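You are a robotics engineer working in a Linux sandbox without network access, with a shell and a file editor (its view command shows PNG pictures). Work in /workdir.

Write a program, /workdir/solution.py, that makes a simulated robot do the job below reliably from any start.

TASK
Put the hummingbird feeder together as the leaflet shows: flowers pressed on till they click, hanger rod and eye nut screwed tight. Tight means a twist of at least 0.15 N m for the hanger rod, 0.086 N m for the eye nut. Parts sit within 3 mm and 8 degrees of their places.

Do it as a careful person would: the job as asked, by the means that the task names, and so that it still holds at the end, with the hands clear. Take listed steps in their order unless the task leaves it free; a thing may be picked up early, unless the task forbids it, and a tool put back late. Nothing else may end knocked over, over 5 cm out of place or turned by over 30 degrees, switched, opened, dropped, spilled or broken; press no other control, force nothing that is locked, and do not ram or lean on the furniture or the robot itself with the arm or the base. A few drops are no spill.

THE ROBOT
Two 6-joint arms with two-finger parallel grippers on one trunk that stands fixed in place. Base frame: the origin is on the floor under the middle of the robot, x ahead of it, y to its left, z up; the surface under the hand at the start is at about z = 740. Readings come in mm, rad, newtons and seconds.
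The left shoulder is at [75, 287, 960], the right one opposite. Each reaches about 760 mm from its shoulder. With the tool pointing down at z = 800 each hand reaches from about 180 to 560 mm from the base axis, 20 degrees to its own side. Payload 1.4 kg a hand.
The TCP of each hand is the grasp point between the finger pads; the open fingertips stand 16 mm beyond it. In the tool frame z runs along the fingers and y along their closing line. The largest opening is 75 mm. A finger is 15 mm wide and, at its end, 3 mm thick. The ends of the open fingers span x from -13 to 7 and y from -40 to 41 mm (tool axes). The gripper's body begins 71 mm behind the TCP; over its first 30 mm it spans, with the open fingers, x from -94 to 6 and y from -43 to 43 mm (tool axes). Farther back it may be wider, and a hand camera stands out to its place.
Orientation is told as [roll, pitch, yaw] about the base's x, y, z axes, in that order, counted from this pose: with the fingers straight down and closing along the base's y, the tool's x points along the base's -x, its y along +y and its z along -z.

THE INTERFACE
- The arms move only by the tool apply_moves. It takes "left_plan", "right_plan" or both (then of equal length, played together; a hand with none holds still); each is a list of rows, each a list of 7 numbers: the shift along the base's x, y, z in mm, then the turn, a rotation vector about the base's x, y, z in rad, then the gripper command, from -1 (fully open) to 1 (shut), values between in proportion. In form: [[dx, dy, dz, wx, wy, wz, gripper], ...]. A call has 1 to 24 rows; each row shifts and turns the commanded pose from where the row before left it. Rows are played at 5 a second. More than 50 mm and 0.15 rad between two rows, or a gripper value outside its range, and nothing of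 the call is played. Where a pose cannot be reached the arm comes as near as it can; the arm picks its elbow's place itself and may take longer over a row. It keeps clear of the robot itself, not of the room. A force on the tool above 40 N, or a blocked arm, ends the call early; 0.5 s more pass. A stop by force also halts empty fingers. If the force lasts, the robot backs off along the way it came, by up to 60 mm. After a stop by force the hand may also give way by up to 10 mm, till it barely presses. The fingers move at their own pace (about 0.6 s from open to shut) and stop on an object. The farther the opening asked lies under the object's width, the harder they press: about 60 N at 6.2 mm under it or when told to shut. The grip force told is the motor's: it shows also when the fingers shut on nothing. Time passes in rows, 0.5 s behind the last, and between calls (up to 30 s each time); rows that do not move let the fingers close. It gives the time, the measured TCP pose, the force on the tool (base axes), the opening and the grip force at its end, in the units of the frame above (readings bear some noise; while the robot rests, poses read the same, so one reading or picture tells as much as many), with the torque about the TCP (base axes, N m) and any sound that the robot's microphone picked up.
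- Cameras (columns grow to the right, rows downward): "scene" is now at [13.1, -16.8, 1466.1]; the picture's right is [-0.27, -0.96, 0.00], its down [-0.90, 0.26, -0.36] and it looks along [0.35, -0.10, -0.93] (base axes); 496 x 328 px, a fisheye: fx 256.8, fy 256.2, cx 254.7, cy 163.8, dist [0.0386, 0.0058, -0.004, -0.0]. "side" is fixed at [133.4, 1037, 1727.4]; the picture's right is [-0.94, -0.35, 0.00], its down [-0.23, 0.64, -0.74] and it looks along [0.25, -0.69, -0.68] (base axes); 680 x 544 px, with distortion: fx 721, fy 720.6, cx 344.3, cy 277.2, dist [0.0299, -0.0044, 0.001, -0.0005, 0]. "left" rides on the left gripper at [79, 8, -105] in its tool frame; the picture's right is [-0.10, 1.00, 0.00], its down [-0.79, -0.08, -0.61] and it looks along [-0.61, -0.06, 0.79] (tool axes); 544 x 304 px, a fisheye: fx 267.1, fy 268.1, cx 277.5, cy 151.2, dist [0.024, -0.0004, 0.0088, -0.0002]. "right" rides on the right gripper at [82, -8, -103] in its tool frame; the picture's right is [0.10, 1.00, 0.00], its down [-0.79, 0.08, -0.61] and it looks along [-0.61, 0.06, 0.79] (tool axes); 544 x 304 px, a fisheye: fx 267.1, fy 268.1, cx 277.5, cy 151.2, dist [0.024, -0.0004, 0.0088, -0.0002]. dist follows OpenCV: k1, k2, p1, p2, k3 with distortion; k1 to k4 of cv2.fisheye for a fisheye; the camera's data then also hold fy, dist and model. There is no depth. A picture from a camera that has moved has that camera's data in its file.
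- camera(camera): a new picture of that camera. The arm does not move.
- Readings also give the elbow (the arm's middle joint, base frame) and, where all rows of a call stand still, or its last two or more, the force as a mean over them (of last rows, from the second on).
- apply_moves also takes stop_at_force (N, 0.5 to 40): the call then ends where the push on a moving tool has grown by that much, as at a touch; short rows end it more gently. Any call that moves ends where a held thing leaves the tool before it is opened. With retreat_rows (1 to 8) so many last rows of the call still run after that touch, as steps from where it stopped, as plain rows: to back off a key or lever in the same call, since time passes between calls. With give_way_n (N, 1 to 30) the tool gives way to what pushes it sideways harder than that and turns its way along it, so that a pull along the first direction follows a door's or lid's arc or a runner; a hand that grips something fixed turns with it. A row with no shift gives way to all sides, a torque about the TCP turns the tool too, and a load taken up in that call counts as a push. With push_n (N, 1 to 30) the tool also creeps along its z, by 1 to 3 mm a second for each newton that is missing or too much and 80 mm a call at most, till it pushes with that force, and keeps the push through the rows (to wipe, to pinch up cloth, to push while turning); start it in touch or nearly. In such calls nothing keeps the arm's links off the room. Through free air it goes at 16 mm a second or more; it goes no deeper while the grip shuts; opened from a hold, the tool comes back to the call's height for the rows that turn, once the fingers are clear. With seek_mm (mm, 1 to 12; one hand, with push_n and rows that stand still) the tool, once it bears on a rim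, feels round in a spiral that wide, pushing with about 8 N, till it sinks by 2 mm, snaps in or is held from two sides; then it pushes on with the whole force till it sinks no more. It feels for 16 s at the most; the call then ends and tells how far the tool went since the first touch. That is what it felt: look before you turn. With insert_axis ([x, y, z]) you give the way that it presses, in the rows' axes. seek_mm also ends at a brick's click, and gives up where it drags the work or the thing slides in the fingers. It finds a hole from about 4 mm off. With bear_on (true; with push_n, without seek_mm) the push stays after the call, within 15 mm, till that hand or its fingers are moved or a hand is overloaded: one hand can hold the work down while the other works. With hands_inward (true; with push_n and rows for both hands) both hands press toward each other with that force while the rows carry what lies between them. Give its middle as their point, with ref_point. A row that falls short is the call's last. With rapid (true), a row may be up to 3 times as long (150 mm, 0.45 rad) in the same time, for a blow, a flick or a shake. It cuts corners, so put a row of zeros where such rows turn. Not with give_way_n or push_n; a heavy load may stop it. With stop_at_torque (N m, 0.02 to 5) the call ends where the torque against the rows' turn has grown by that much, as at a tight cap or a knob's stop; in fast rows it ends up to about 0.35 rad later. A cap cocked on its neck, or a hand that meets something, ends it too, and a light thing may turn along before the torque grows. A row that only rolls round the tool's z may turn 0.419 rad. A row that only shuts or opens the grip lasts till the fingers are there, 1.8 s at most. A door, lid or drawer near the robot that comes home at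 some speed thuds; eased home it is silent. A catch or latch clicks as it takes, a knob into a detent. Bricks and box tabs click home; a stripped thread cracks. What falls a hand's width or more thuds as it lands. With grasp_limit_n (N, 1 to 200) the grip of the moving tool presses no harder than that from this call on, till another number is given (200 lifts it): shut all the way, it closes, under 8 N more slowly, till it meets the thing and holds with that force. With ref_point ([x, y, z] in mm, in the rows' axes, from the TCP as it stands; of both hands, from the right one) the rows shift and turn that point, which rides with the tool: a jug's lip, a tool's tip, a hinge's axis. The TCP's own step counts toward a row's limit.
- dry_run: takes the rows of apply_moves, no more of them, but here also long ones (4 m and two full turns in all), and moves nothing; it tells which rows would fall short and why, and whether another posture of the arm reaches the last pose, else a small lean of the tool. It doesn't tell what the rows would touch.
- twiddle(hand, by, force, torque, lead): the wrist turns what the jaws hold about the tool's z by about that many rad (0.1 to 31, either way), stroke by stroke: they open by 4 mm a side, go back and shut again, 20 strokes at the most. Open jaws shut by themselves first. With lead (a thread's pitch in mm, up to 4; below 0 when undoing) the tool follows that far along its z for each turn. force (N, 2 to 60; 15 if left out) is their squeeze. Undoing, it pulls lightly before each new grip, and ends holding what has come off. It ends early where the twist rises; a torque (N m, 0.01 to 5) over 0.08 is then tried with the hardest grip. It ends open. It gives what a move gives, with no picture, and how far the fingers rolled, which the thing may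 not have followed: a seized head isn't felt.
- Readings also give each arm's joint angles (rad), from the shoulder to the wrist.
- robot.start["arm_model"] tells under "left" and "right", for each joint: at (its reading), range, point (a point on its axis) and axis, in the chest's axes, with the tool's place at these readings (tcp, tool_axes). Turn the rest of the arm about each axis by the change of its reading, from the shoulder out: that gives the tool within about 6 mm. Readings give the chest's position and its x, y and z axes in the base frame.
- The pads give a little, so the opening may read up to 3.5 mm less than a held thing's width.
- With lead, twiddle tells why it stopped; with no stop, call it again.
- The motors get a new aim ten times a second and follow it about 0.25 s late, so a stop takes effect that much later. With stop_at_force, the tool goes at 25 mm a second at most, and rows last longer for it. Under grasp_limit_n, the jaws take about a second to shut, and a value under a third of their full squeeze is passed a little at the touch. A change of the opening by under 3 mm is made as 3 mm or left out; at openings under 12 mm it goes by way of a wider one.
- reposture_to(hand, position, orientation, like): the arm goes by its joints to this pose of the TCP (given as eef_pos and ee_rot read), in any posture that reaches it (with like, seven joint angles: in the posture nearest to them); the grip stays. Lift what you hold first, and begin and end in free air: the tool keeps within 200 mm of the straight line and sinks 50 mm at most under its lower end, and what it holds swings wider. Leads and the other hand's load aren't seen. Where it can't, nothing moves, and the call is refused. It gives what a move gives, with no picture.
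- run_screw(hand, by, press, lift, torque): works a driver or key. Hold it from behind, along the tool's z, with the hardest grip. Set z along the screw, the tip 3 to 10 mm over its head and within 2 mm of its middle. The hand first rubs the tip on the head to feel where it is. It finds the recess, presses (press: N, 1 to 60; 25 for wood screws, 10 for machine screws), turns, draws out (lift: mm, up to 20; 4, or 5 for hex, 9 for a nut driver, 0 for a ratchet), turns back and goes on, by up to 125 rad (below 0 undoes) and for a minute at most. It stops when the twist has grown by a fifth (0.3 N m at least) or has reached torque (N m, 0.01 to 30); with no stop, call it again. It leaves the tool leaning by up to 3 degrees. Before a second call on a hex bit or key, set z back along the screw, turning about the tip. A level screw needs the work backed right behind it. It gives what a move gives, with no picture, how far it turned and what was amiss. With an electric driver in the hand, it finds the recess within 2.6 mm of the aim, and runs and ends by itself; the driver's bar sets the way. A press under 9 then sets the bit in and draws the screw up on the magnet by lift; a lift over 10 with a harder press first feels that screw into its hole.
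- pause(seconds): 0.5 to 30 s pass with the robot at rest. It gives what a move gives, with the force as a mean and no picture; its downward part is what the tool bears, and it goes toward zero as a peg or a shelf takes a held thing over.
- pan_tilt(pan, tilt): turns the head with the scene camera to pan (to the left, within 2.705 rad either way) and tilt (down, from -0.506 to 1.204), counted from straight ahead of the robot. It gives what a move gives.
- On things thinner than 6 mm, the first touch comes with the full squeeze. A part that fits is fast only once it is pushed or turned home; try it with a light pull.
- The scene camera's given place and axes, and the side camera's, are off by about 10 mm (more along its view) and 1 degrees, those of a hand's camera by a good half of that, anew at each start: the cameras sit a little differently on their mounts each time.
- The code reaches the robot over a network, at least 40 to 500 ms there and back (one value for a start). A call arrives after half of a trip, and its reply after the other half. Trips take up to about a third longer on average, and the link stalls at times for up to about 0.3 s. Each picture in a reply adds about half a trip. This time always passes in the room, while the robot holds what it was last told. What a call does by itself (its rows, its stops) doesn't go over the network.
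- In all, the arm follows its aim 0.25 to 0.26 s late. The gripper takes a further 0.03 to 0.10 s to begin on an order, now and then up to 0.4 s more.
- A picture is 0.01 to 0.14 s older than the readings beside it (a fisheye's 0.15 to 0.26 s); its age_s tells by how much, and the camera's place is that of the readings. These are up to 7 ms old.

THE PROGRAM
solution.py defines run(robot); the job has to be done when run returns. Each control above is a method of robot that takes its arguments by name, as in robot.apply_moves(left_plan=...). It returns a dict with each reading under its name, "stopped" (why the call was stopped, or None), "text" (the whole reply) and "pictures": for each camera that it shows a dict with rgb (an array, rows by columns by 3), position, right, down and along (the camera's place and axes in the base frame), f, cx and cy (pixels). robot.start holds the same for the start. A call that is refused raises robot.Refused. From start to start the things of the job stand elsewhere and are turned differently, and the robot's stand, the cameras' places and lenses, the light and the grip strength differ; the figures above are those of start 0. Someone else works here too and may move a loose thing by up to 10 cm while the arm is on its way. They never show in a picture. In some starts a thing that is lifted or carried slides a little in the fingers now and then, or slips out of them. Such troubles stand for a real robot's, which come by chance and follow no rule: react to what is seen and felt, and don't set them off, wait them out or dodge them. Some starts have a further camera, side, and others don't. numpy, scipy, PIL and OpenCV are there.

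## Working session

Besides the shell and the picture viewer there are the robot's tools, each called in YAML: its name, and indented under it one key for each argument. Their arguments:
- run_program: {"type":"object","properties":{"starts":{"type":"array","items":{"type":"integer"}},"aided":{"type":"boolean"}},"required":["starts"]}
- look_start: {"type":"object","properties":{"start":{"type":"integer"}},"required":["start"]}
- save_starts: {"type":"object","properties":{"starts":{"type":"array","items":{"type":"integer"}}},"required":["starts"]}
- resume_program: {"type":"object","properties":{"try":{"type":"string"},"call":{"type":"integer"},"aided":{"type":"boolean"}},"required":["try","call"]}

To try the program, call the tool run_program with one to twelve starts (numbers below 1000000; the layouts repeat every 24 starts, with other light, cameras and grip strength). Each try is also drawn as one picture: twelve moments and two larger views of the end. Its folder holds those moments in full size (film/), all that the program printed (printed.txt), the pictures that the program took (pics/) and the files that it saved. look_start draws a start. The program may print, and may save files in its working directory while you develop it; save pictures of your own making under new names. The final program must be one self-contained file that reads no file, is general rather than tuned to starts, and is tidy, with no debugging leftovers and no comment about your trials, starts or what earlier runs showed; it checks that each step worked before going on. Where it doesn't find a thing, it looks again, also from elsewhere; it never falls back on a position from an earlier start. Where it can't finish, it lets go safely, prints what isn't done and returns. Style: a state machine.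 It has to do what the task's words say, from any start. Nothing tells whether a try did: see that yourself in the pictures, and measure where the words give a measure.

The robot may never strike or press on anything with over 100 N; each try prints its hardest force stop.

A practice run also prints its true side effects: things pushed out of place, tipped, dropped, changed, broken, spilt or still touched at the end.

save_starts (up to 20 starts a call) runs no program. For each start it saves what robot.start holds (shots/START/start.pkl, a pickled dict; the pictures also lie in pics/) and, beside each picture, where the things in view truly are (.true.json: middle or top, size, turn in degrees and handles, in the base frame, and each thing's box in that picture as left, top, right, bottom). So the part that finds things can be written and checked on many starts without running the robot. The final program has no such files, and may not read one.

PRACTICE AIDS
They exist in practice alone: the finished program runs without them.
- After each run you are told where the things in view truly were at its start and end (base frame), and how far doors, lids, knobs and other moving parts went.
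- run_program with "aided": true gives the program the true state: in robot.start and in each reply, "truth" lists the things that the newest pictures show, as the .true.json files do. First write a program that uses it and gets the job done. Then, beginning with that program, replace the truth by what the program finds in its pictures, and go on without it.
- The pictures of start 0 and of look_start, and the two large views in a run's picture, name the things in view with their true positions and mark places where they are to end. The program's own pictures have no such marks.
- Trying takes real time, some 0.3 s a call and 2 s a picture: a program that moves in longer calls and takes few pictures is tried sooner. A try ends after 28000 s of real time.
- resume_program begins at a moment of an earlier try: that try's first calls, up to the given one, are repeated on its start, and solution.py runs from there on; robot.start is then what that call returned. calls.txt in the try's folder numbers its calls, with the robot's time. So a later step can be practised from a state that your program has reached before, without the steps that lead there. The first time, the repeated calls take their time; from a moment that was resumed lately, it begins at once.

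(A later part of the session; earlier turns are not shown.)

```bash
cd /workdir && cat src/p8_plan.py src/p7_arm.py
```

```text
# ---------------------------------------------------------------- choosing grasps and places

AROUND = np.arange(36) * PI / 18
SITE_RADIUS = 96.0
WOUND_BACK = 1.75


def stacked(R, t):
    T = np.zeros((len(R), 4, 4))
    T[:, :3, :3], T[:, :3, 3], T[:, 3, 3] = R, t, 1
    return T


def turns(about, angles):
    return np.array([about(angle) for angle in angles])


def strain(q):
    """How awkward joint angles are; infinite where they can't be had."""
    room = slack(q)
    cost = 0.25 * q[..., 5] ** 2 + 0.6 * (q[..., 4] - PI / 2) ** 2 + 30 * np.maximum(0.25 - room, 0) ** 2
    return np.where(room > 0, cost, np.inf)


def cheapest(costs, further, limit=600):
    """The index with the least sum of its cost and its further cost, which is reckoned only as far as needed."""
    order = np.argsort(costs)[:min(limit, np.isfinite(costs).sum())]
    best, least = None, np.inf
    for first in range(0, len(order), 40):
        batch = order[first:first + 40]
        if costs[batch[0]] >= least:
            break
        totals = costs[batch] + further(batch)
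        if totals.min() < least:
            best, least = batch[totals.argmin()], totals.min()
    return best, least


def tightness(gaps):
    return np.where(gaps > 0, 2 * np.maximum(1 - gaps / ROOMY, 0) ** 2, np.inf)


def way_out(R):
    """The direction in which a tool of this orientation leaves a part on the table."""
    return unit(UP - R[..., 2])


def rest_up(kind, rest, R):
    """Which way is up, in the tool's frame, when a part that is held with the orientation R lies in this rest."""
    tilt, axis = kind.rests[rest][0], R[..., 2]
    return math.cos(tilt) * axis + math.sin(tilt) * unit(axis * axis[..., 2:] - UP)


def next_rest(body):
    """The rest on the way to standing upright: a part that is upside down is first laid on its side."""
    tilts = [tilt for tilt, _ in body.kind.rests]
    return len(tilts) - 1 if tilts[body.rest] > 3 else 0


def hand_gaps(kind, T, tools, spheres):
    """How far the hand's spheres stay off a part at pose T, for each of a stack of tool poses."""
    local = inv(T) @ tools
    return (kind.distance(spheres[:, :3] @ local[:, :3, :3].transpose(0, 2, 1) + local[:, None, :3, 3]) - spheres[:, 3]).min(1)


def backed_off(kind, T, tools, spheres):
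    """A stack of tool poses, each drawn back till the open hand is clear of the part."""
    R = tools[:, :3, :3]
    tools = stacked(R, tools[:, :3, 3] + 40 * way_out(R))
    for _ in range(5):
        tools[:, :3, 3] += 10 * way_out(R) * (hand_gaps(kind, T, tools, spheres) < 16)[:, None]
    return tools


class Grasp:
    """A tool orientation at one of a part's holds, which follows the part as more is learnt of its pose."""

    def __init__(self, side, kind, hold, R, T, opening, cost):
        self.side, self.kind, self.hold, self.R, self.opening, self.cost = side, kind, hold, R, opening, cost
        self.heading = self.heading_at(T)

    def heading_at(self, T):
        if self.hold.closing is not None:
            return azimuth(T[:3, :3] @ self.hold.closing)
        return azimuth(T[:3, 2]) if abs(T[2, 2]) < 0.5 else 0.0

    def tool(self, T):
        R = rot_z(self.heading_at(T) - self.heading) @ self.R
        return pose(R, act(T, self.hold.point) - R @ self.hold.in_tool)

    def hover(self, T, tool=None):
        tool = self.tool(T) if tool is None else tool
        return backed_off(self.kind, T, tool[None], hand_spheres(self.side, self.opening))[0]


class Planner:
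    def __init__(self, world, room):
        self.world, self.room = world, room
        self.site = None
        self.failed = []

    def joints(self, side, tools):
        return self.world.chains[side].joints(tools, exact=False)

    def grasp(self, body, sides, rest=None, T=None, like=None):
        """The best grasp of a part, or None: for fitting it, or else for setting it down in the given rest."""
        T = body.T if T is None else T
        grasps = [self.grasp_at(body, T, side, hold, rest, like) for side in sides for hold in HOLDS[body.kind]
                  if rest is not None or hold.for_fitting]
        return min(filter(None, grasps), key=lambda grasp: grasp.cost, default=None)

    def grasp_at(self, body, T, side, hold, rest, like):
        kind, lying = body.kind, abs(T[2, 2]) < 0.5
        if hold.closing is None and not lying:
            closings, slants, rolls = AROUND, np.zeros(1), np.array([0, -0.25, 0.25, -0.5, 0.5])
        else:
            way = np.cross(T[:3, 2], UP) if hold.closing is None else T[:3, :3] @ hold.closing
            if abs(way[2]) > 0.3:
                return None
            closings, rolls = azimuth(way) + np.array([0, PI]), np.zeros(1)
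            slants = np.linspace(-1, 1, 7) * hold.slant if hold.slant and rest == body.rest else np.zeros(1)
        tilts = np.arange(-20, 24) * 0.05
        if rest is None:
            tilts, rolls = np.zeros(1), np.zeros(1)
        elif len(closings) > 2:
            tilts = np.r_[-0.7, -0.5, -0.3, -0.15, 0:0.7:0.1, 0.7:1.16:0.05]
        grid = np.stack(np.meshgrid(closings, slants, tilts, rolls, indexing="ij"), -1).reshape(-1, 4)
        R = (turns(rot_z, np.add.outer(closings, slants).ravel() - PI / 2)[:, None, None]
             @ turns(rot_y, -tilts)[:, None] @ turns(rot_z, rolls) @ DOWN).reshape(-1, 3, 3)
        tools = stacked(R, act(T, hold.point) - R @ hold.in_tool)
        above = stacked(R, tools[:, :3, 3] + 45 * way_out(R))
        costs = (np.maximum(strain(self.joints(side, tools)), strain(self.joints(side, above)))
                 + 4 * abs(grid[:, 1]) + 3 * grid[:, 2] ** 2 + 12 * abs(grid[:, 3]) + 0.4 * (not hold.for_fitting))
        if like is not None:
            costs += np.minimum(1.5, 3 * np.linalg.norm(R - like.R, axis=(1, 2))) + (hold is not like.hold)
        for failed in self.failed:
            if failed.hold is hold and failed.side == side:
                costs += 1.5 * np.exp(-((R - failed.R) ** 2).sum((1, 2)) / 0.2)
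        snug = hold.width + 3 + 16 * hold.slant * (len(slants) > 1)
        opening = snug + 11
        spheres, tight = hand_spheres(side, opening), hand_spheres(side, snug)
        fingertip = spheres[:, 2] > 0

        def over_table(heights):
            heights = heights - spheres[:, 3]
            return np.where(heights[:, fingertip].min(1) > (0 if hold.low else 2), heights[:, ~fingertip].min(1) - 2, -1)

        def further(batch):
            own = np.minimum(hand_gaps(kind, T, tools[batch], spheres), hand_gaps(kind, T, tools[batch], tight))
            reached = slack(self.joints(side, backed_off(kind, T, tools[batch], spheres))) > 0
            gaps = [over_table(R[batch, 2] @ spheres[:, :3].T + tools[batch, 2, 3:] - TABLE_Z)]
            if rest not in (None, body.rest):
                local = inv(T) @ tools[batch]
                held = local[:, :3, :3].transpose(0, 2, 1)
                up = rest_up(kind, rest, held)
                origin = -np.einsum("nij,nj->ni", held, local[:, :3, 3])
                gaps.append(over_table(up @ spheres[:, :3].T - (up * origin).sum(1)[:, None] + kind.rests[rest][1]))
            gaps += [self.room.clearance(side, poses, opening, ignore=[body])
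                     for poses in (tools[batch], (tools[batch] + above[batch]) / 2, above[batch])]
            return np.where((own > 0.4) & reached, tightness(np.min(gaps, 0)), np.inf)

        best, cost = cheapest(costs, further)
        return None if best is None else Grasp(side, kind, hold, R[best], T, opening, cost)

    def fitting_turn(self, side, held, places, opening, ignore, screwed, headings=AROUND):
        """The best orientation of the tool for holding a part upright at all these places, or None."""
        R = turns(rot_z, headings) @ turn_onto(DOWN @ held[:3, 2], UP) @ DOWN
        tools = [stacked(R, place - R @ held[:3, 3]) for place in places]
        joints = [self.joints(side, poses) for poses in tools]
        costs = np.max([strain(q) for q in joints], 0)
        if screwed:
            if np.isnan(joints).any():
                return None
            costs = np.where(np.isfinite(costs), abs(SIDES[side] * joints[0][:, 5] - WOUND_BACK), np.inf)
        best, _ = cheapest(costs, lambda batch: tightness(np.min(
            [self.room.clearance(side, poses[batch], opening, ignore=ignore) for poses in tools], 0)))
        return None if best is None else R[best]

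    def choose_site(self, dish):
        """Where to build: within reach of both hands, with as little as possible to clear away."""
        spots = np.vstack([dish.T[:2, 3], np.mgrid[290:470:10, -200:201:10].reshape(2, -1).T])
        left, right = (np.linalg.norm(spots - arm_base(side)[:2], axis=1) for side in SIDES)
        costs = (np.maximum(left - 425, 0) / 8 + np.maximum(right - 450, 0) / 20 + (left + right) / 400
                 + np.maximum(110 - self.room.inside_table(spots), 0) / 5 + np.maximum(300 - spots[:, 0], 0) / 20
                 + 0.8 * (np.arange(len(spots)) > 0))
        costs += np.maximum(60 - self.room.furniture_gap(np.c_[spots, np.full(len(spots), TABLE_Z)]) + SITE_RADIUS / 2, 0) / 10
        for body in self.world.known():
            if body is not dish:
                spare = self.spare(body, spots)
                costs += (spare < 8) * (1 + body.kind.radius / 200) + 0.2 * np.clip(1 - spare / 30, 0, 1)
        self.site = spots[costs.argmin()]

    @staticmethod
    def spare(body, site):
        """By how much a loose part stays clear of the room that building takes."""
        needed = DISH.radius + 4 if body.kind is RING else SITE_RADIUS + (6 if body.kind is COVER else 20)
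        return np.linalg.norm(site - act(body.T, body.kind.middle)[:2], axis=-1) - body.kind.radius - needed

    def resting(self, body, up, rest):
        """The tool's pose, but for its heading, when the held part rests on the table with its middle over the origin."""
        R = turn_onto(DOWN @ up, UP) @ DOWN
        middle = R @ act(body.T, body.kind.middle)
        return pose(R, [-middle[0], -middle[1], TABLE_Z + body.kind.rests[rest][1] - (R @ body.T[:3, 3])[2]])

    def berth(self, body, up, rest, opening, taker, spot=None):
        """A spot and a heading at which to set the held part down, handy for the arm that takes it next."""
        side, kind = body.hand, body.kind
        spots = np.mgrid[210:620:20, -700:701:20].reshape(2, -1).T if spot is None else np.array([spot])
        costs = np.linalg.norm(spots - self.world.pose(body)[:2, 3], axis=1) / 400
        if spot is None:
            extent = kind.radius if rest == 0 else kind.span
            ground = np.c_[spots, np.full(len(spots), TABLE_Z + 8)]
            gaps = [self.room.furniture_gap(ground) - 20, self.room.inside_table(spots) - 20,
                    np.linalg.norm(spots - self.site, axis=1) - SITE_RADIUS - 25]
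            gaps += [np.linalg.norm(spots - act(other.T, other.kind.middle)[:2], axis=1) - other.kind.span
                     for other in self.world.bodies if other.T is not None and not other.hand]
            gaps = np.min(gaps, 0) - extent
            reach = np.linalg.norm(spots - arm_base(taker)[:2], axis=1)
            costs += np.where(gaps > 10, 2 * np.maximum(1 - gaps / 70, 0) ** 2, np.inf)
            costs += np.maximum(abs(reach - (430 if rest else 380)) - 60, 0) / 20
        resting = self.resting(body, up, rest)
        headings = turns(rot_z, AROUND)
        R = np.tile(headings @ resting[:3, :3], (len(spots), 1, 1))
        tools = stacked(R, (np.pad(spots, ((0, 0), (0, 1)))[:, None] + headings @ resting[:3, 3]).reshape(-1, 3))
        above = stacked(R, tools[:, :3, 3] + 50 * way_out(R))
        costs = np.repeat(costs, len(AROUND)) + np.maximum(strain(self.joints(side, tools)), strain(self.joints(side, above)))
        if 1 < kind.rests[rest][0] < 2:
            outward = unit(np.repeat(spots - arm_base(taker)[:2], len(AROUND), 0))
            costs += 2 * (1 + (unit((R @ body.T[:3, 2])[:, :2]) * outward).sum(1))
        best, _ = cheapest(costs, lambda batch: tightness(np.minimum(
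            self.room.clearance(side, tools[batch], opening, body), self.room.clearance(side, above[batch], opening))), 2000)
        if best is None:
            raise Trouble(f"no place to set the {kind.name} down")
        return spots[best // len(AROUND)], R[best]


# ---------------------------------------------------------------- moving the arms

TRAIL = np.array([5, 22, 17, 11, 11, 11]) * 1e-3      # how far friction lets each joint trail its command
SCATTER = np.array([1.5, 3, 4, 3, 1.8, 2]) * 1e-3
STIFFNESS = np.array([80, 80, 80, 10, 10, 10]) * 1e3  # N mm / rad
SUBSETS = [np.flatnonzero(bits) for bits in itertools.product((0, 1), repeat=6)][1:]
FULL_OPENING = 75.0
STALE_ROWS = 180


class Arm:
    """Commands one soft arm so that its joints, rather than its commands, end where they are wanted."""

    def __init__(self, rig, side):
        self.rig, self.side, self.chain = rig, side, rig.world.chains[side]
        self.trail = np.array([-TRAIL, TRAIL])
        self.way = np.zeros(6)
        self.span = FULL_OPENING
        self.squeeze = None
        self.sync(self.q, exact=False)

    @property
    def q(self):
        return self.chain.q

    @property
    def opening(self):
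        return self.rig.reading[self.side + "_gripper_width"]

    def tool(self):
        return self.chain.tool()

    def sync(self, aim, exact):
        self.aim, self.command = aim.copy(), forward(self.side, aim)[0]
        self.rows = 0 if exact else STALE_ROWS

    def refresh(self):
        """The robot's own command creeps off the one that is kept here, so it is set anew from time to time."""
        if self.rows >= STALE_ROWS:
            self.reposture(np.clip(self.aim, Q_LOW + 0.01, Q_HIGH - 0.01))

    def reposture(self, q):
        """Goes to these joint angles by the robot's own means, after which the command is known exactly."""
        T = forward(self.side, q)[0]
        R = T[:3, :3] @ DOWN
        angles = [math.atan2(R[2, 1], R[2, 2]), -math.asin(R[2, 0]), azimuth(R[:, 0])]
        reply = self.rig.call("reposture_to", hand=self.side, position=T[:3, 3].tolist(), orientation=angles,
                              like=np.insert(q, 2, 0).tolist())
        self.sync(self.q if reply["stopped"] else q, exact=not reply["stopped"])

    def strides(self, a, b):
        """The fewest rows, as a fraction, in which the tool gets from one set of joint angles to another."""
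        step = forward(self.side, (a + b) / 2)[1] @ (b - a)
        return max(norm(step[:3]) / 46, norm(step[3:]) / 0.14, abs(b - a).max() / 0.16)

    def play(self, aims, **options):
        """Plays joint commands as rows. The robot rounds rows, so they are rounded here and the rest is carried on."""
        rows = []
        for aim in aims:
            for part in np.linspace(self.aim, aim, int(self.strides(self.aim, aim)) + 2)[1:]:
                step = difference(forward(self.side, part)[0], self.command)
                step = np.r_[step[:3].round(1), step[3:].round(3)]
                self.command, self.aim = nudged(self.command, step), part
                rows.append([*step.tolist(), round(1 - 2 * self.span / FULL_OPENING, 3)])
        self.rows += len(rows)
        for first in range(0, len(rows), 24):
            reply = self.rig.call("apply_moves", **{self.side + "_plan": rows[first:first + 24]}, **options)
            if reply["stopped"]:
                self.sync(self.q, exact=False)
                raise Trouble(f"the {self.side} arm was stopped: {reply['stopped']}")

    def set_fingers(self, span, squeeze=None):
        self.span = float(np.clip(span, 0, FULL_OPENING))
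        self.play([self.aim] * 4, **({"grasp_limit_n": squeeze} if squeeze else {}))

    def allowance(self, way):
        return self.trail.mean(0) + way * (self.trail[1] - self.trail[0]) / 2

    def learn(self, before, way):
        """Learns the friction from the joints that have just moved in free air."""
        for j in np.flatnonzero((abs(way) > 0.99) & ((self.q - before) * way > 0.002)):
            end = int(way[j] > 0)
            miss = np.clip(self.aim[j] - self.q[j] - self.trail[end, j], -0.012, 0.012)
            self.trail[end, j] += 0.6 * miss
            self.trail[1 - end, j] += 0.3 * miss
        half = np.clip((self.trail[1] - self.trail[0]) / 2, 0.6 * TRAIL, 1.6 * TRAIL)
        self.trail = np.clip(self.trail.mean(0), -0.03, 0.03) + np.outer([-1, 1], half)

    def follow(self, goals, pace=0.7, force=None, free=True):
        """Goes through these joint angles, easing in and out, and pushes with the given force on top."""
        points = np.array([self.q, *goals])
        marks = np.cumsum([0] + [self.strides(a, b) + 1e-6 for a, b in zip(points, points[1:])])
        calls = int(marks[-1] / pace / 18) + 1
        speeds = np.minimum(1, (np.arange(int(marks[-1] / calls / pace) + 4) + 1) / 3)
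        speeds *= np.minimum(1, np.arange(len(speeds), 0, -1) ** 1.3 / 6)
        for call in range(calls):
            before = last = self.q
            aims = []
            for mark in (call + np.cumsum(speeds) / speeds.sum()) * marks[-1] / calls:
                goal = np.array([np.interp(mark, marks, column) for column in points.T])
                self.way = np.clip(self.way + (goal - last) / 0.002, -1, 1)
                aims.append(goal + self.allowance(self.way) + self.effort(goal, force))
                last = goal
            self.play(aims + aims[-1:])
            if free and force is None:
                self.learn(before, self.way)

    def effort(self, q, force):
        """The joint commands, beyond q, with which the TCP pushes with this force."""
        return 0 if force is None else forward(self.side, q)[1][:3].T @ force / STIFFNESS

    def push(self, q, force):
        """Changes the push at these joint angles smoothly to this force."""
        end = q + self.effort(q, force)
        self.play([*np.linspace(self.aim, end, 5)[1:], end])

    def trace(self, tools, pace, **options):
        goals = np.array([self.chain.joints(T) for T in tools])
        if slack(goals).min() < -0.02:
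            raise Trouble(f"the {self.side} arm can't reach all along its way")
        self.follow(np.clip(goals, Q_LOW, Q_HIGH), pace, **options)

    def glide(self, T, pace=0.25, **options):
        """Moves the tool along a straight line."""
        start = self.tool()
        step = difference(T, start)
        count = int(max(norm(step[:3]) / 12, norm(step[3:]) / 0.08)) + 1
        self.trace([nudged(start, step * (k + 1) / count) for k in range(count)], pace, **options)

    def swivel(self, T, axis, start, end, **options):
        """Takes the tool through the poses that T has when turned about an upright axis from one angle to another."""
        angles = np.linspace(start, end, int(abs(end - start) / 0.1) + 2)[1:]
        self.trace([pose(rot_z(angle), axis) @ shifted(T, -axis) for angle in angles], 0.85, **options)

    def twist(self):
        """The torque against a clockwise turn, the wrist's own friction included."""
        return self.rig.reading[self.side + "_moment"][2]

    def trim(self, error, point, tolerance):
        """Takes out a small error in the pose of a point on the tool, with as few joints as will do it."""
        T, J = forward(self.side, self.q)
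        J = np.linalg.solve(tolerance, lever(point - self.tool()[:3, 3]) @ J)
        error, best = np.linalg.solve(tolerance, error), None
        for joints in SUBSETS:
            A = J[:, joints]
            turn = np.linalg.solve(A.T @ A + 20 * np.eye(len(joints)), A.T @ error)
            cost = norm(error - A @ turn) ** 2 + norm(A * SCATTER[joints]) ** 2
            if best is None or cost < best[0]:
                best = cost, joints, turn
        _, joints, turn = best
        before, change = self.q, np.zeros(6)
        change[joints] = turn
        self.way = np.sign(change)
        aim = before + change + self.allowance(self.way)
        self.play([aim + self.way * np.clip(0.006 - abs(change) / 2, 0, 1), aim, aim])
        self.learn(before, self.way)
        stuck = (self.q - before) * self.way < 0.0008
        self.trail += 0.0015 * np.array([np.minimum(self.way, 0), np.maximum(self.way, 0)]) * stuck

    def settle(self, goal, point, tolerance, tries=6):
        """Trims the tool's pose till a point on it, given in the tool's frame, is as near its goal as asked."""
        for allowed in [1] * tries + [2] * 4:
            at = self.tool() @ pose(t=point)
            error = difference(goal @ pose(t=point), at)
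            if abs(np.linalg.solve(tolerance, error)).max() < allowed:
                break
            self.trim(error, at[:3, 3], tolerance)

    def dip_way(self, point):
        """How a point on the tool moves, for each mm that it sinks, when only the shoulder turns."""
        T, J = forward(self.side, self.q + self.chain.offsets(self.q))
        way = lever(T[:3, :3] @ point)[:3] @ J[:, 1]
        return way / -way[2], -1 / way[2]

    def dip(self, point, depth):
        """Lowers the hand by the shoulder alone, so that friction keeps the other joints just where they are."""
        self.way = np.array([0, 1.0, 0, 0, 0, 0])
        start = self.q + self.allowance(self.way)
        end = start + self.way * depth * self.dip_way(point)[1]
        self.play([*np.linspace(start, end, int(depth / 1.5) + 2), end])


class Rig:
    """The robot, with all that it has learnt from its readings and pictures."""

    def __init__(self, robot):
        self.robot, self.reading = robot, robot.start
        self.clicked = False
        self.world = World(robot.start)
        self.sight = Sight(self.world)
        self.arms = {side: Arm(self, side) for side in SIDES}

    def call(self, control, **arguments):
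        self.reading = getattr(self.robot, control)(**arguments)
        self.clicked |= bool(re.search("heard:.*(snap|click)", self.reading["text"]))
        for side in SIDES:
            self.world.follow(side, joints_read(side, self.reading))
        return self.reading

    def picture(self, name, masked=True):
        picture = self.robot.camera(camera=name)["pictures"][name]
        return self.sight.view(name, picture, self.arms[name].opening if masked and name in SIDES else None)
```

```bash
cd /workdir && cat src/p4_world.py src/p5_sight.py
```

```text
# ---------------------------------------------------------------- the filter

class Chain:
    """How an arm truly lies against its readings: its values are a part of the filter's state."""

    ZERO, SAG, LASH, BASE, MOUNT, PLAY, DRIFT = (slice(a, b) for a, b in itertools.pairwise((0, 6, 12, 18, 24, 30, 36, 39)))
    SIZE = 39
    MEAN = np.r_[0, 0.02, 0, 0, 0, 0, 0, 0, 0, 0.003, 0.003, 0, -0.002, 0, 0, 0, -0.0015, -0.0013,
                 0, 0, 2.5, 0, -0.02, 0, np.zeros(15)]
    SPREAD = np.r_[[0.035] * 6, 0, 0, 0, 0.0015, 0.0015, 0.002, [0.0008] * 6, 7, 7, 6, 0.01, 0.012, 0.01,
                   [6] * 3, [0.007] * 3, 0.001, 0.001, 0.001, 0.0015, 0.0015, 0.002, [0.4] * 3]

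    def __init__(self, side, q, first):
        self.side, self.q, self.slot = side, q, slice(first, first + self.SIZE)
        self.x = self.MEAN.copy()
        self.heading = np.zeros(6)

    def load(self, q):
        """To which side of its slack the hand's weight pulls each joint."""
        T, J = forward(self.side, q)
        return np.tanh(-0.015 * (lever(T[:3, :3] @ [-34, 0, -115]) @ J)[2] / 0.05)

    def offsets(self, q):
        return self.x[self.ZERO] + self.x[self.SAG] * self.load(q) + self.x[self.LASH] * self.heading + self.x[self.PLAY]

    def base(self):
        foot = pose(t=arm_base(self.side))
        return shifted(nudged(foot, self.x[self.BASE]), self.x[self.DRIFT]) @ inv(foot)

    def mount(self):
        return nudged(nominal_mount(self.side), self.x[self.MOUNT])

    def tool(self, q=None, exact=True):
        q = self.q if q is None else q
        return self.base() @ forward(self.side, q + (self.offsets(q) if exact else self.x[self.ZERO]))[0]

    def joints(self, T, exact=True):
        """The readings at which the tool truly has this pose."""
        q = inverse(self.side, inv(self.base()) @ T)
        if not exact or np.isnan(q).any():
            return q - self.x[self.ZERO]
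        return q - self.offsets(q - self.x[self.ZERO])

    def sensitivity(self):
        """The tool's step for a change of each value."""
        T, J = forward(self.side, self.q + self.offsets(self.q))
        return np.hstack([J, J * self.load(self.q), J * self.heading, lever(T[:3, 3] - arm_base(self.side)),
                          np.zeros((6, 6)), J, np.eye(6, 3)])


class World:
    """The estimate of the arms, the cameras and the parts, with one covariance over all of them."""

    HEAD = slice(2 * Chain.SIZE, 2 * Chain.SIZE + 6)

    def __init__(self, start):
        self.chains = {side: Chain(side, joints_read(side, start), k * Chain.SIZE) for k, side in enumerate(SIDES)}
        self.head = np.zeros(6)
        first = self.HEAD.stop
        self.bodies = [Body(kind, slice(first + 6 * k, first + 6 * k + 6)) for k, kind in enumerate(KIT)]
        self.P = np.diag(np.r_[Chain.SPREAD, Chain.SPREAD, 9, 9, 15, [0.015] * 3, np.zeros(6 * len(KIT))] ** 2)

    def known(self):
        return [body for body in self.bodies if not body.lost]

    def built(self):
        return [body for body in self.bodies if body.fitted and not body.hand]

    def held(self):
        return next((body for body in self.bodies if body.hand), None)

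    def pose(self, body):
        return self.chains[body.hand].tool() @ body.T if body.hand else body.T

    def rows(self, slot, block):
        S = np.zeros((6, len(self.P)))
        S[:, slot] = block
        return S

    def tool_frame(self, side):
        """A frame is a pose together with its step, in base axes, for a change of the state."""
        chain = self.chains[side]
        return chain.tool(), self.rows(chain.slot, chain.sensitivity())

    def carried_frame(self, side, T, slot):
        tool, S = self.tool_frame(side)
        R = tool[:3, :3]
        return tool @ T, lever(R @ T[:3, 3]) @ S + self.rows(slot, both(R))

    def body_frame(self, body):
        if body.hand:
            return self.carried_frame(body.hand, body.T, body.slot)
        return body.T, self.rows(body.slot, np.eye(6))

    def mount_slot(self, side):
        first = self.chains[side].slot.start
        return slice(first + Chain.MOUNT.start, first + Chain.MOUNT.stop)

    def camera_frame(self, view):
        if view.name in SIDES:
            return self.carried_frame(view.name, self.chains[view.name].mount(), self.mount_slot(view.name))
        return view.told @ nudged(pose(), self.head), self.rows(self.HEAD, both(view.told[:3, :3]))

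    @staticmethod
    def relative(frame, other):
        """The other frame as seen from the first."""
        (A, SA), (B, SB) = frame, other
        return inv(A) @ B, both(A[:3, :3].T) @ (SB - lever(B[:3, 3] - A[:3, 3]) @ SA)

    def absorb(self, H, info, pull):
        """Takes in evidence, in information form, on the step H times the state's change."""
        PH = self.P @ H.T
        gain = PH @ np.linalg.inv(np.eye(len(H)) + info @ H @ PH)
        change = gain @ pull
        self.P -= gain @ info @ PH.T
        self.P = (self.P + self.P.T) / 2
        for chain in self.chains.values():
            chain.x += change[chain.slot]
        self.head += change[self.HEAD]
        for body in self.bodies:
            if body.T is not None:
                body.T = nudged(body.T, change[body.slot])

    def absorb_fit(self, H, fit, doubt=None):
        """Takes in a fitted outline. The doubt is added to the state's only if the fit calls for it."""
        bend = 0.3 * (norm(fit.step[:3]) / 20 + norm(fit.step[3:]) / 0.1) ** 2
        floor = np.diag(np.r_[[0.05 + bend] * 3, [0.002 + bend / 100] * 3] ** 2)
        damping = np.linalg.inv(np.eye(6) + fit.info @ floor)
        info, pull = damping @ fit.info, damping @ fit.pull
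        if doubt is not None:
            narrow = H @ self.P @ H.T
            gains = [pull @ C @ np.linalg.solve(np.eye(6) + info @ C, pull)
                     for C in (narrow, narrow + H @ doubt @ (H @ doubt).T)]
            if gains[1] - gains[0] > 14:
                self.blur(doubt)
        self.absorb(H, info, pull)

    def require(self, H, step, spread):
        """Takes in that H times the state's change is this step."""
        info = np.diag(np.broadcast_to(spread, len(H)) ** -2.0)
        self.absorb(H, info, info @ step)

    def follow(self, side, q):
        """Notes new joint readings; the farther a joint went, the less is known of its play."""
        chain = self.chains[side]
        moved = q - chain.q
        chain.q = q
        chain.heading = np.clip(chain.heading + moved * (abs(moved) > 0.0008) / 0.003, -1, 1)
        travel = abs(moved) + 0.1 * abs(moved).max()
        keep = np.ones(Chain.SIZE)
        keep[Chain.PLAY], keep[Chain.DRIFT] = np.exp(-travel / 0.15), math.exp(-travel.max() / 0.3)
        chain.x *= keep
        self.P[chain.slot] *= keep[:, None]
        self.P[:, chain.slot] *= keep
        self.P[chain.slot, chain.slot] += np.diag((1 - keep ** 2) * Chain.SPREAD ** 2)

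    def doubt(self, bodies, spread, pivot=None, axes=np.eye(3)):
        """The change of the state for steps of this spread that the bodies make together about a pivot."""
        G = np.zeros((len(self.P), 6))
        pivot = bodies[0].T[:3, 3] if pivot is None else pivot
        for body in bodies:
            G[body.slot] = lever(body.T[:3, 3] - pivot) @ both(axes) * spread
        return G

    def blur(self, doubt):
        self.P += doubt @ doubt.T

    def renew(self, body, T, H):
        """Gives a body a new pose whose error is H times the state's error."""
        self.P[body.slot] = H @ self.P
        self.P[:, body.slot] = self.P @ H.T
        body.T = T

    def place(self, body, T, spread):
        self.renew(body, T, np.zeros((6, len(self.P))))
        body.hand, body.lost = None, False
        self.blur(self.doubt([body], spread))

    def attach(self, body, side):
        self.renew(body, *self.relative(self.tool_frame(side), self.body_frame(body)))
        body.hand, body.lost, body.socketed = side, False, False

    def detach(self, body):
        self.renew(body, *self.body_frame(body))
        body.hand = None


# ---------------------------------------------------------------- finding and following the parts

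GRID = 4.0
PLANE = np.stack(np.meshgrid(np.arange(-120, 1000, GRID), np.arange(-880, 880, GRID), indexing="ij"), -1)
RESTING = np.array([1, 1, 0, 0, 0, 0])
FIRM = np.array([0, 0, 0.1, 0.002, 0.002, 0])
SPIN = np.array([0, 0, 0, 0, 0, 1])
SLIDE = np.array([2, 0.3, 3, 0.02, 0.1, 0.03])
GOOD_FIT = 0.5


def table_map(view, camera, image, height):
    """An image seen from straight above, for what lies at this height over the table; 0 where it is hidden."""
    uv = view.project(act(inv(camera), np.dstack([PLANE, np.full(PLANE.shape[:2], TABLE_Z + height)])))
    return sample(image, uv) * view.shows(uv)


def mean_over(image, mask):
    return cv2.filter2D(np.float32(image), -1, np.float32(mask) / mask.sum(), borderType=cv2.BORDER_CONSTANT)


def offsets(extent):
    steps = np.arange(-int(extent / GRID), int(extent / GRID) + 1) * GRID
    return np.stack(np.meshgrid(steps, steps, indexing="ij"), -1)


def band(inner, outer):
    distance = np.linalg.norm(offsets(outer), axis=-1)
    return (distance >= inner) & (distance <= outer)


class Sight:
    """Turns pictures into knowledge of the world."""

    def __init__(self, world):
        self.world = world
        self.disproved = []
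        self.table_colour = dict.fromkeys(("scene", *SIDES), np.log([103.0, 148.0, 147.0]))

    def view(self, name, picture, opening=None):
        view = View(picture, self.table_colour[name])
        view.name, self.table_colour[name] = name, view.table_colour
        if name not in SIDES:
            view.told = pose(np.array([picture[axis] for axis in ("right", "down", "along")]).T, picture["position"])
            self.world.P[World.HEAD, World.HEAD] += np.diag([1.0] * 3 + [0.002 ** 2] * 3)
        elif opening is not None:
            hide_hand(view, inv(self.world.chains[name].mount()), opening)
        return view

    def locate_camera(self, view, opening):
        """Finds the camera's place on the hand from the empty fingers."""
        world, side = self.world, view.name
        still = np.zeros((6, len(world.P)))
        mount = world.chains[side].mount(), world.rows(world.mount_slot(side), np.eye(6))
        T, H = world.relative(mount, (pose(), still))
        fit = Fit(view, lambda now: finger_outline(view, now, opening), T, H @ world.P @ H.T)
        if fit.score > GOOD_FIT:
            world.absorb(H, fit.info, fit.pull)
        return fit.score > GOOD_FIT

    def around(self, camera, body, T):
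        """The solids of the other parts that may overlap this one in the picture."""
        centre, solids = act(T, body.kind.middle), []
        for other in self.world.known():
            M = inv(camera) @ self.world.pose(other)
            middle = act(M, other.kind.middle)
            room = body.kind.span / norm(centre) + other.kind.span / norm(middle)
            apart = other is not body and not (other.buried and body.extras)
            if apart and norm(unit(middle) - unit(centre)) < 1.3 * room:
                solids += placed(other.shape(norm(middle) < 330), M)
        return solids

    def fit(self, view, camera, body, T, covariance):
        distance = norm(act(T, body.kind.middle))
        spacing = max(2 * distance / view.focal[0], body.kind.radius / 14)
        shape, others = body.shape(distance < 330 or body.kind is not FLOWER), self.around(camera, body, T)
        return Fit(view, lambda now: outline(view, shape, now, others, spacing), T, covariance)

    def observe(self, view, body, doubt=None):
        """Fits a part near where it is expected, with this further doubt, and learns from it if it is there.

        Returns True if it is, False if it is plainly not, and None if the picture can't tell.
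        """
        world = self.world
        camera = world.camera_frame(view)
        T, H = world.relative(camera, world.body_frame(body))
        further = np.zeros((6, 6)) if doubt is None else H @ doubt
        fit = self.fit(view, camera[0], body, T, H @ world.P @ H.T + further @ further.T)
        distance = norm(act(T, body.kind.middle))
        plain = distance < 330 and fit.count > 25
        if fit.score < GOOD_FIT or fit.surprise > 5.5:
            return False if plain else None
        world.absorb_fit(H, fit, doubt)
        body.sure |= plain
        if body.turn_matters and not body.turn_known and distance < (230 if body.kind is FLOWER else 380):
            self.find_turn(view, body)
        return True

    def find_turn(self, view, body):
        """Tries all turns of a part's spokes, pegs or petals against the picture."""
        kind, camera = body.kind, self.world.camera_frame(view)[0]
        T = inv(camera) @ self.world.pose(body)
        pixel = norm(T[:3, 3]) / view.focal[0]
        count = int(kind.period * 0.75 * kind.radius / (1.6 * pixel)) + 3
        angles = (np.arange(count) - count // 2) * kind.period / count
        details = [lathe for lathe in kind.full + body.extras if norm(lathe.T[:2, 3]) > 1]
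        others = self.around(camera, body, T) + placed([lathe for lathe in kind.full if lathe not in details], T)
        scores = np.zeros(count)
        for k, angle in enumerate(angles):
            turned = T @ pose(rot_z(angle))
            line = outline(view, details, turned, others, 2.5 * pixel)
            if len(line.points) > 15:
                offset, clear = find_edges(view, line, view.project(act(turned, line.points)), 1.6)
                scores[k] = np.mean(clear * np.exp(-0.5 * offset ** 2))
        if scores.max() > max(0.1, 1.6 * np.median(scores)):
            body.T = body.T @ pose(rot_z(angles[scores.argmax()]))
            body.turn_known = True
            self.world.blur(self.world.doubt([body], SPIN * kind.period / count, axes=body.T[:3, :3]))
            self.observe(view, body)

    def track(self, view, first=()):
        """Follows the given parts and the loose ones that are near enough; returns those that were seen."""
        world = self.world
        eye = inv(world.camera_frame(view)[0])
        sizes = {}
        for body in world.known():
            middle = act(eye @ world.pose(body), body.kind.middle)
            size = view.focal[0] * body.kind.span / norm(middle)
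            inside = (abs(view.project(middle) - view.size / 2) < view.size / 2 + size).all()
            if inside and (body in first or not body.fitted and (size > 11 or view.name not in SIDES)):
                sizes[body] = size * (1 + body.sure) * (1 + 2 * (body in first))
        near = sorted(sizes, key=sizes.get, reverse=True)
        seen = [body for body in near if self.follow(view, body)]
        built = [body for body in near if body in world.built()]
        if not set(built) & set(seen) and any(self.follow_feeder(view, body, 9) for body in built):
            seen += [body for body in built if self.follow(view, body)]
        return seen

    def follow_feeder(self, view, body, spread):
        """Finds a fitted part again though all that is built may have been pushed about so far."""
        return self.observe(view, body, self.world.doubt(self.world.built(), spread * (RESTING + 0.01 * SPIN)))

    def follow(self, view, body):
        """Finds a part again though it may have slid in the fingers or been pushed; a loose one may get lost."""
        world = self.world
        if body.hand:
            return any(self.observe(view, body, world.doubt([body], spread * SLIDE, np.zeros(3))) for spread in (1, 3))
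        if body.fitted:
            return self.follow_feeder(view, body, 1)
        lying = abs(body.T[2, 2]) < 0.5
        if lying and not body.sure and norm(world.camera_frame(view)[0][:3, 3] - body.T[:3, 3]) < 300:
            body.lost = True
            self.search(view, [body])
            body.lost = False
        for spread in (1, 9):
            seen = self.observe(view, body, world.doubt([body], spread * (RESTING + SPIN * (0.03 if lying else 0.01))))
            if seen is not False:
                return seen
        self.give_up(body)
        return False

    def give_up(self, body):
        """Notes that a loose part is not where it was thought to be."""
        body.lost = True
        if not body.sure:
            self.disproved.append(act(body.T, body.kind.middle)[:2])

    def seeds(self, view, camera, body):
        """Places on the table, within the arms' reach, that have this part's colour and size."""
        kind = body.kind
        height = 12 if kind.radius < 30 else min(20, 0.6 * kind.height)
        own, wood, ground = (table_map(view, camera, image, height) for image in (
            view.colour[kind.colour], view.colour[WOOD], view.colour[TABLE] + view.glare * (kind.colour != WHITE)))
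        patch = band(66, 96) if kind is RING else band(0, 0.9 * min(kind.radius, 13 if kind is NUT else 99))
        rim = band(1.2 * kind.radius + 4, 1.2 * kind.radius + 24)
        match = (mean_over(own, patch) - 0.6 * mean_over(own, rim)) * (mean_over(ground + wood, rim) > 0.35)
        if kind.colour in (YELLOW, BRASS):
            on_wood = mean_over(wood, band(12, 24))
            match *= (on_wood > 0.25) if body.socketed else (on_wood < 0.25) & (mean_over(wood, patch) < 0.12)
        match *= np.hypot(PLANE[..., 0] - 60, abs(PLANE[..., 1]) - 300) < 840
        peaks = (match > 0.12) & (match == cv2.dilate(match, np.uint8(band(0, max(22, kind.radius)))))
        return PLANE[peaks][np.argsort(-match[peaks])[:10]]

    def guess(self, view, camera, body, spot, rest, turn):
        """The score and pose of a part if it lies in this way at about this spot."""
        kind, eye = body.kind, inv(camera)
        tilt, height = kind.rests[rest]
        R = rot_z(turn) @ rot_x(tilt)
        core = R @ UP * 12
        T = eye @ pose(R, [spot[0] - core[0], spot[1] - core[1], TABLE_Z + height + 5 * body.socketed])
        H = self.world.camera_frame(view)[1][2]
        G = both(eye[:3, :3]) @ lever(-core) * [5, 5, 0.5 + math.sqrt(H @ self.world.P @ H), 0.01, 0.01, 0.2]
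        fit = self.fit(view, camera, body, T, G @ G.T)
        T = nudged(T, fit.step)
        covered, brightness = overlap(view, body.shape(), T, self.around(camera, body, T), kind)
        score = (fit.score * min(1, fit.count / 14) + covered) / 2
        if kind is FLOWER:
            score *= np.clip(1.15 + 2 * brightness, 0.55, 1)
        seen = camera @ T
        R = rot_z(rotvec(seen[:3, :3] @ R.T)[2]) @ R
        return score, pose(R, [*seen[:2, 3], TABLE_Z + height + 5 * body.socketed]), rest

    def options(self, view, camera, body, any_rest):
        """The likely poses of a lost part in the picture, each with its score."""
        kind = body.kind
        body.turn_known = kind is NUT
        ways = [(rest, k * PI / 6) for rest in (range(len(kind.rests)) if any_rest else [body.rest])
                for k in range(12 if abs(math.sin(kind.rests[rest][0])) > 0.5 else 6 if kind is NUT else 1)]
        for spot in self.seeds(view, camera, body):
            near = norm(camera[:3, 3] - [*spot, TABLE_Z]) < 380
            if not self.taken(camera, spot, kind) and (near or all(norm(spot - s) > 25 for s in self.disproved)):
                score, T, rest = max((self.guess(view, camera, body, spot, *way) for way in ways), key=lambda g: g[0])
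                if score > (0.6 if kind is GUARD else 0.5 if near or kind.colour != BRASS else 0.33):
                    yield score, T, rest, kind

    def search(self, view, bodies, any_rest=False):
        """Looks all over the picture for lost parts, the least mistakable first; returns those that were found."""
        found = []
        for kinds in ((DISH,), (RING, COVER, GUARD, MOAT), (ROD,), (FLOWER, NUT)):
            camera = self.world.camera_frame(view)[0]
            wanted = {body.kind: body for body in bodies if body.kind in kinds}.values()
            options = [option for body in wanted for option in self.options(view, camera, body, any_rest)]
            for _, T, rest, kind in sorted(options, key=lambda option: -option[0]):
                body = next((b for b in bodies if b.kind is kind and b.lost), None)
                if body and not self.taken(camera, act(T, kind.middle)[:2], kind):
                    self.adopt(view, body, T, rest)
                    found.append(body)
        return found

    def adopt(self, view, body, T, rest):
        world = self.world
        world.place(body, T, 25 * RESTING + FIRM)
        body.rest, body.sure, body.turn_known = rest, False, body.kind is NUT
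        if abs(T[2, 2]) < 0.5 or body.kind is NUT:
            world.blur(world.doubt([body], [0, 0, 0.3, 0.01, 0.01, 0.2]))
            world.blur(world.doubt([body], 0.1 * SPIN, axes=T[:3, :3]))
        seen, H = world.relative(world.camera_frame(view), world.body_frame(body))
        world.require(skew(unit(seen[:3, 3])) @ H[:3], np.zeros(3), norm(seen[:3, 3]) / view.focal[0])
        self.observe(view, body)

    def taken(self, camera, spot, kind):
        """Whether a known part stands at this spot or covers it in the picture."""
        sight_line = np.linspace([*spot, TABLE_Z + 12], camera[:3, 3], 200)
        for other in self.world.known():
            T = self.world.pose(other)
            gap = norm(act(T, other.kind.middle)[:2] - spot)
            if not other.hand and gap < max(22, 0.8 * min(kind.radius, other.kind.radius) + 0.5 * other.kind.radius):
                return True
            if other.kind.colour in (kind.colour, BRASS) and other.kind.distance(act(inv(T), sight_line)).min() < 4:
                return True
        return False
```

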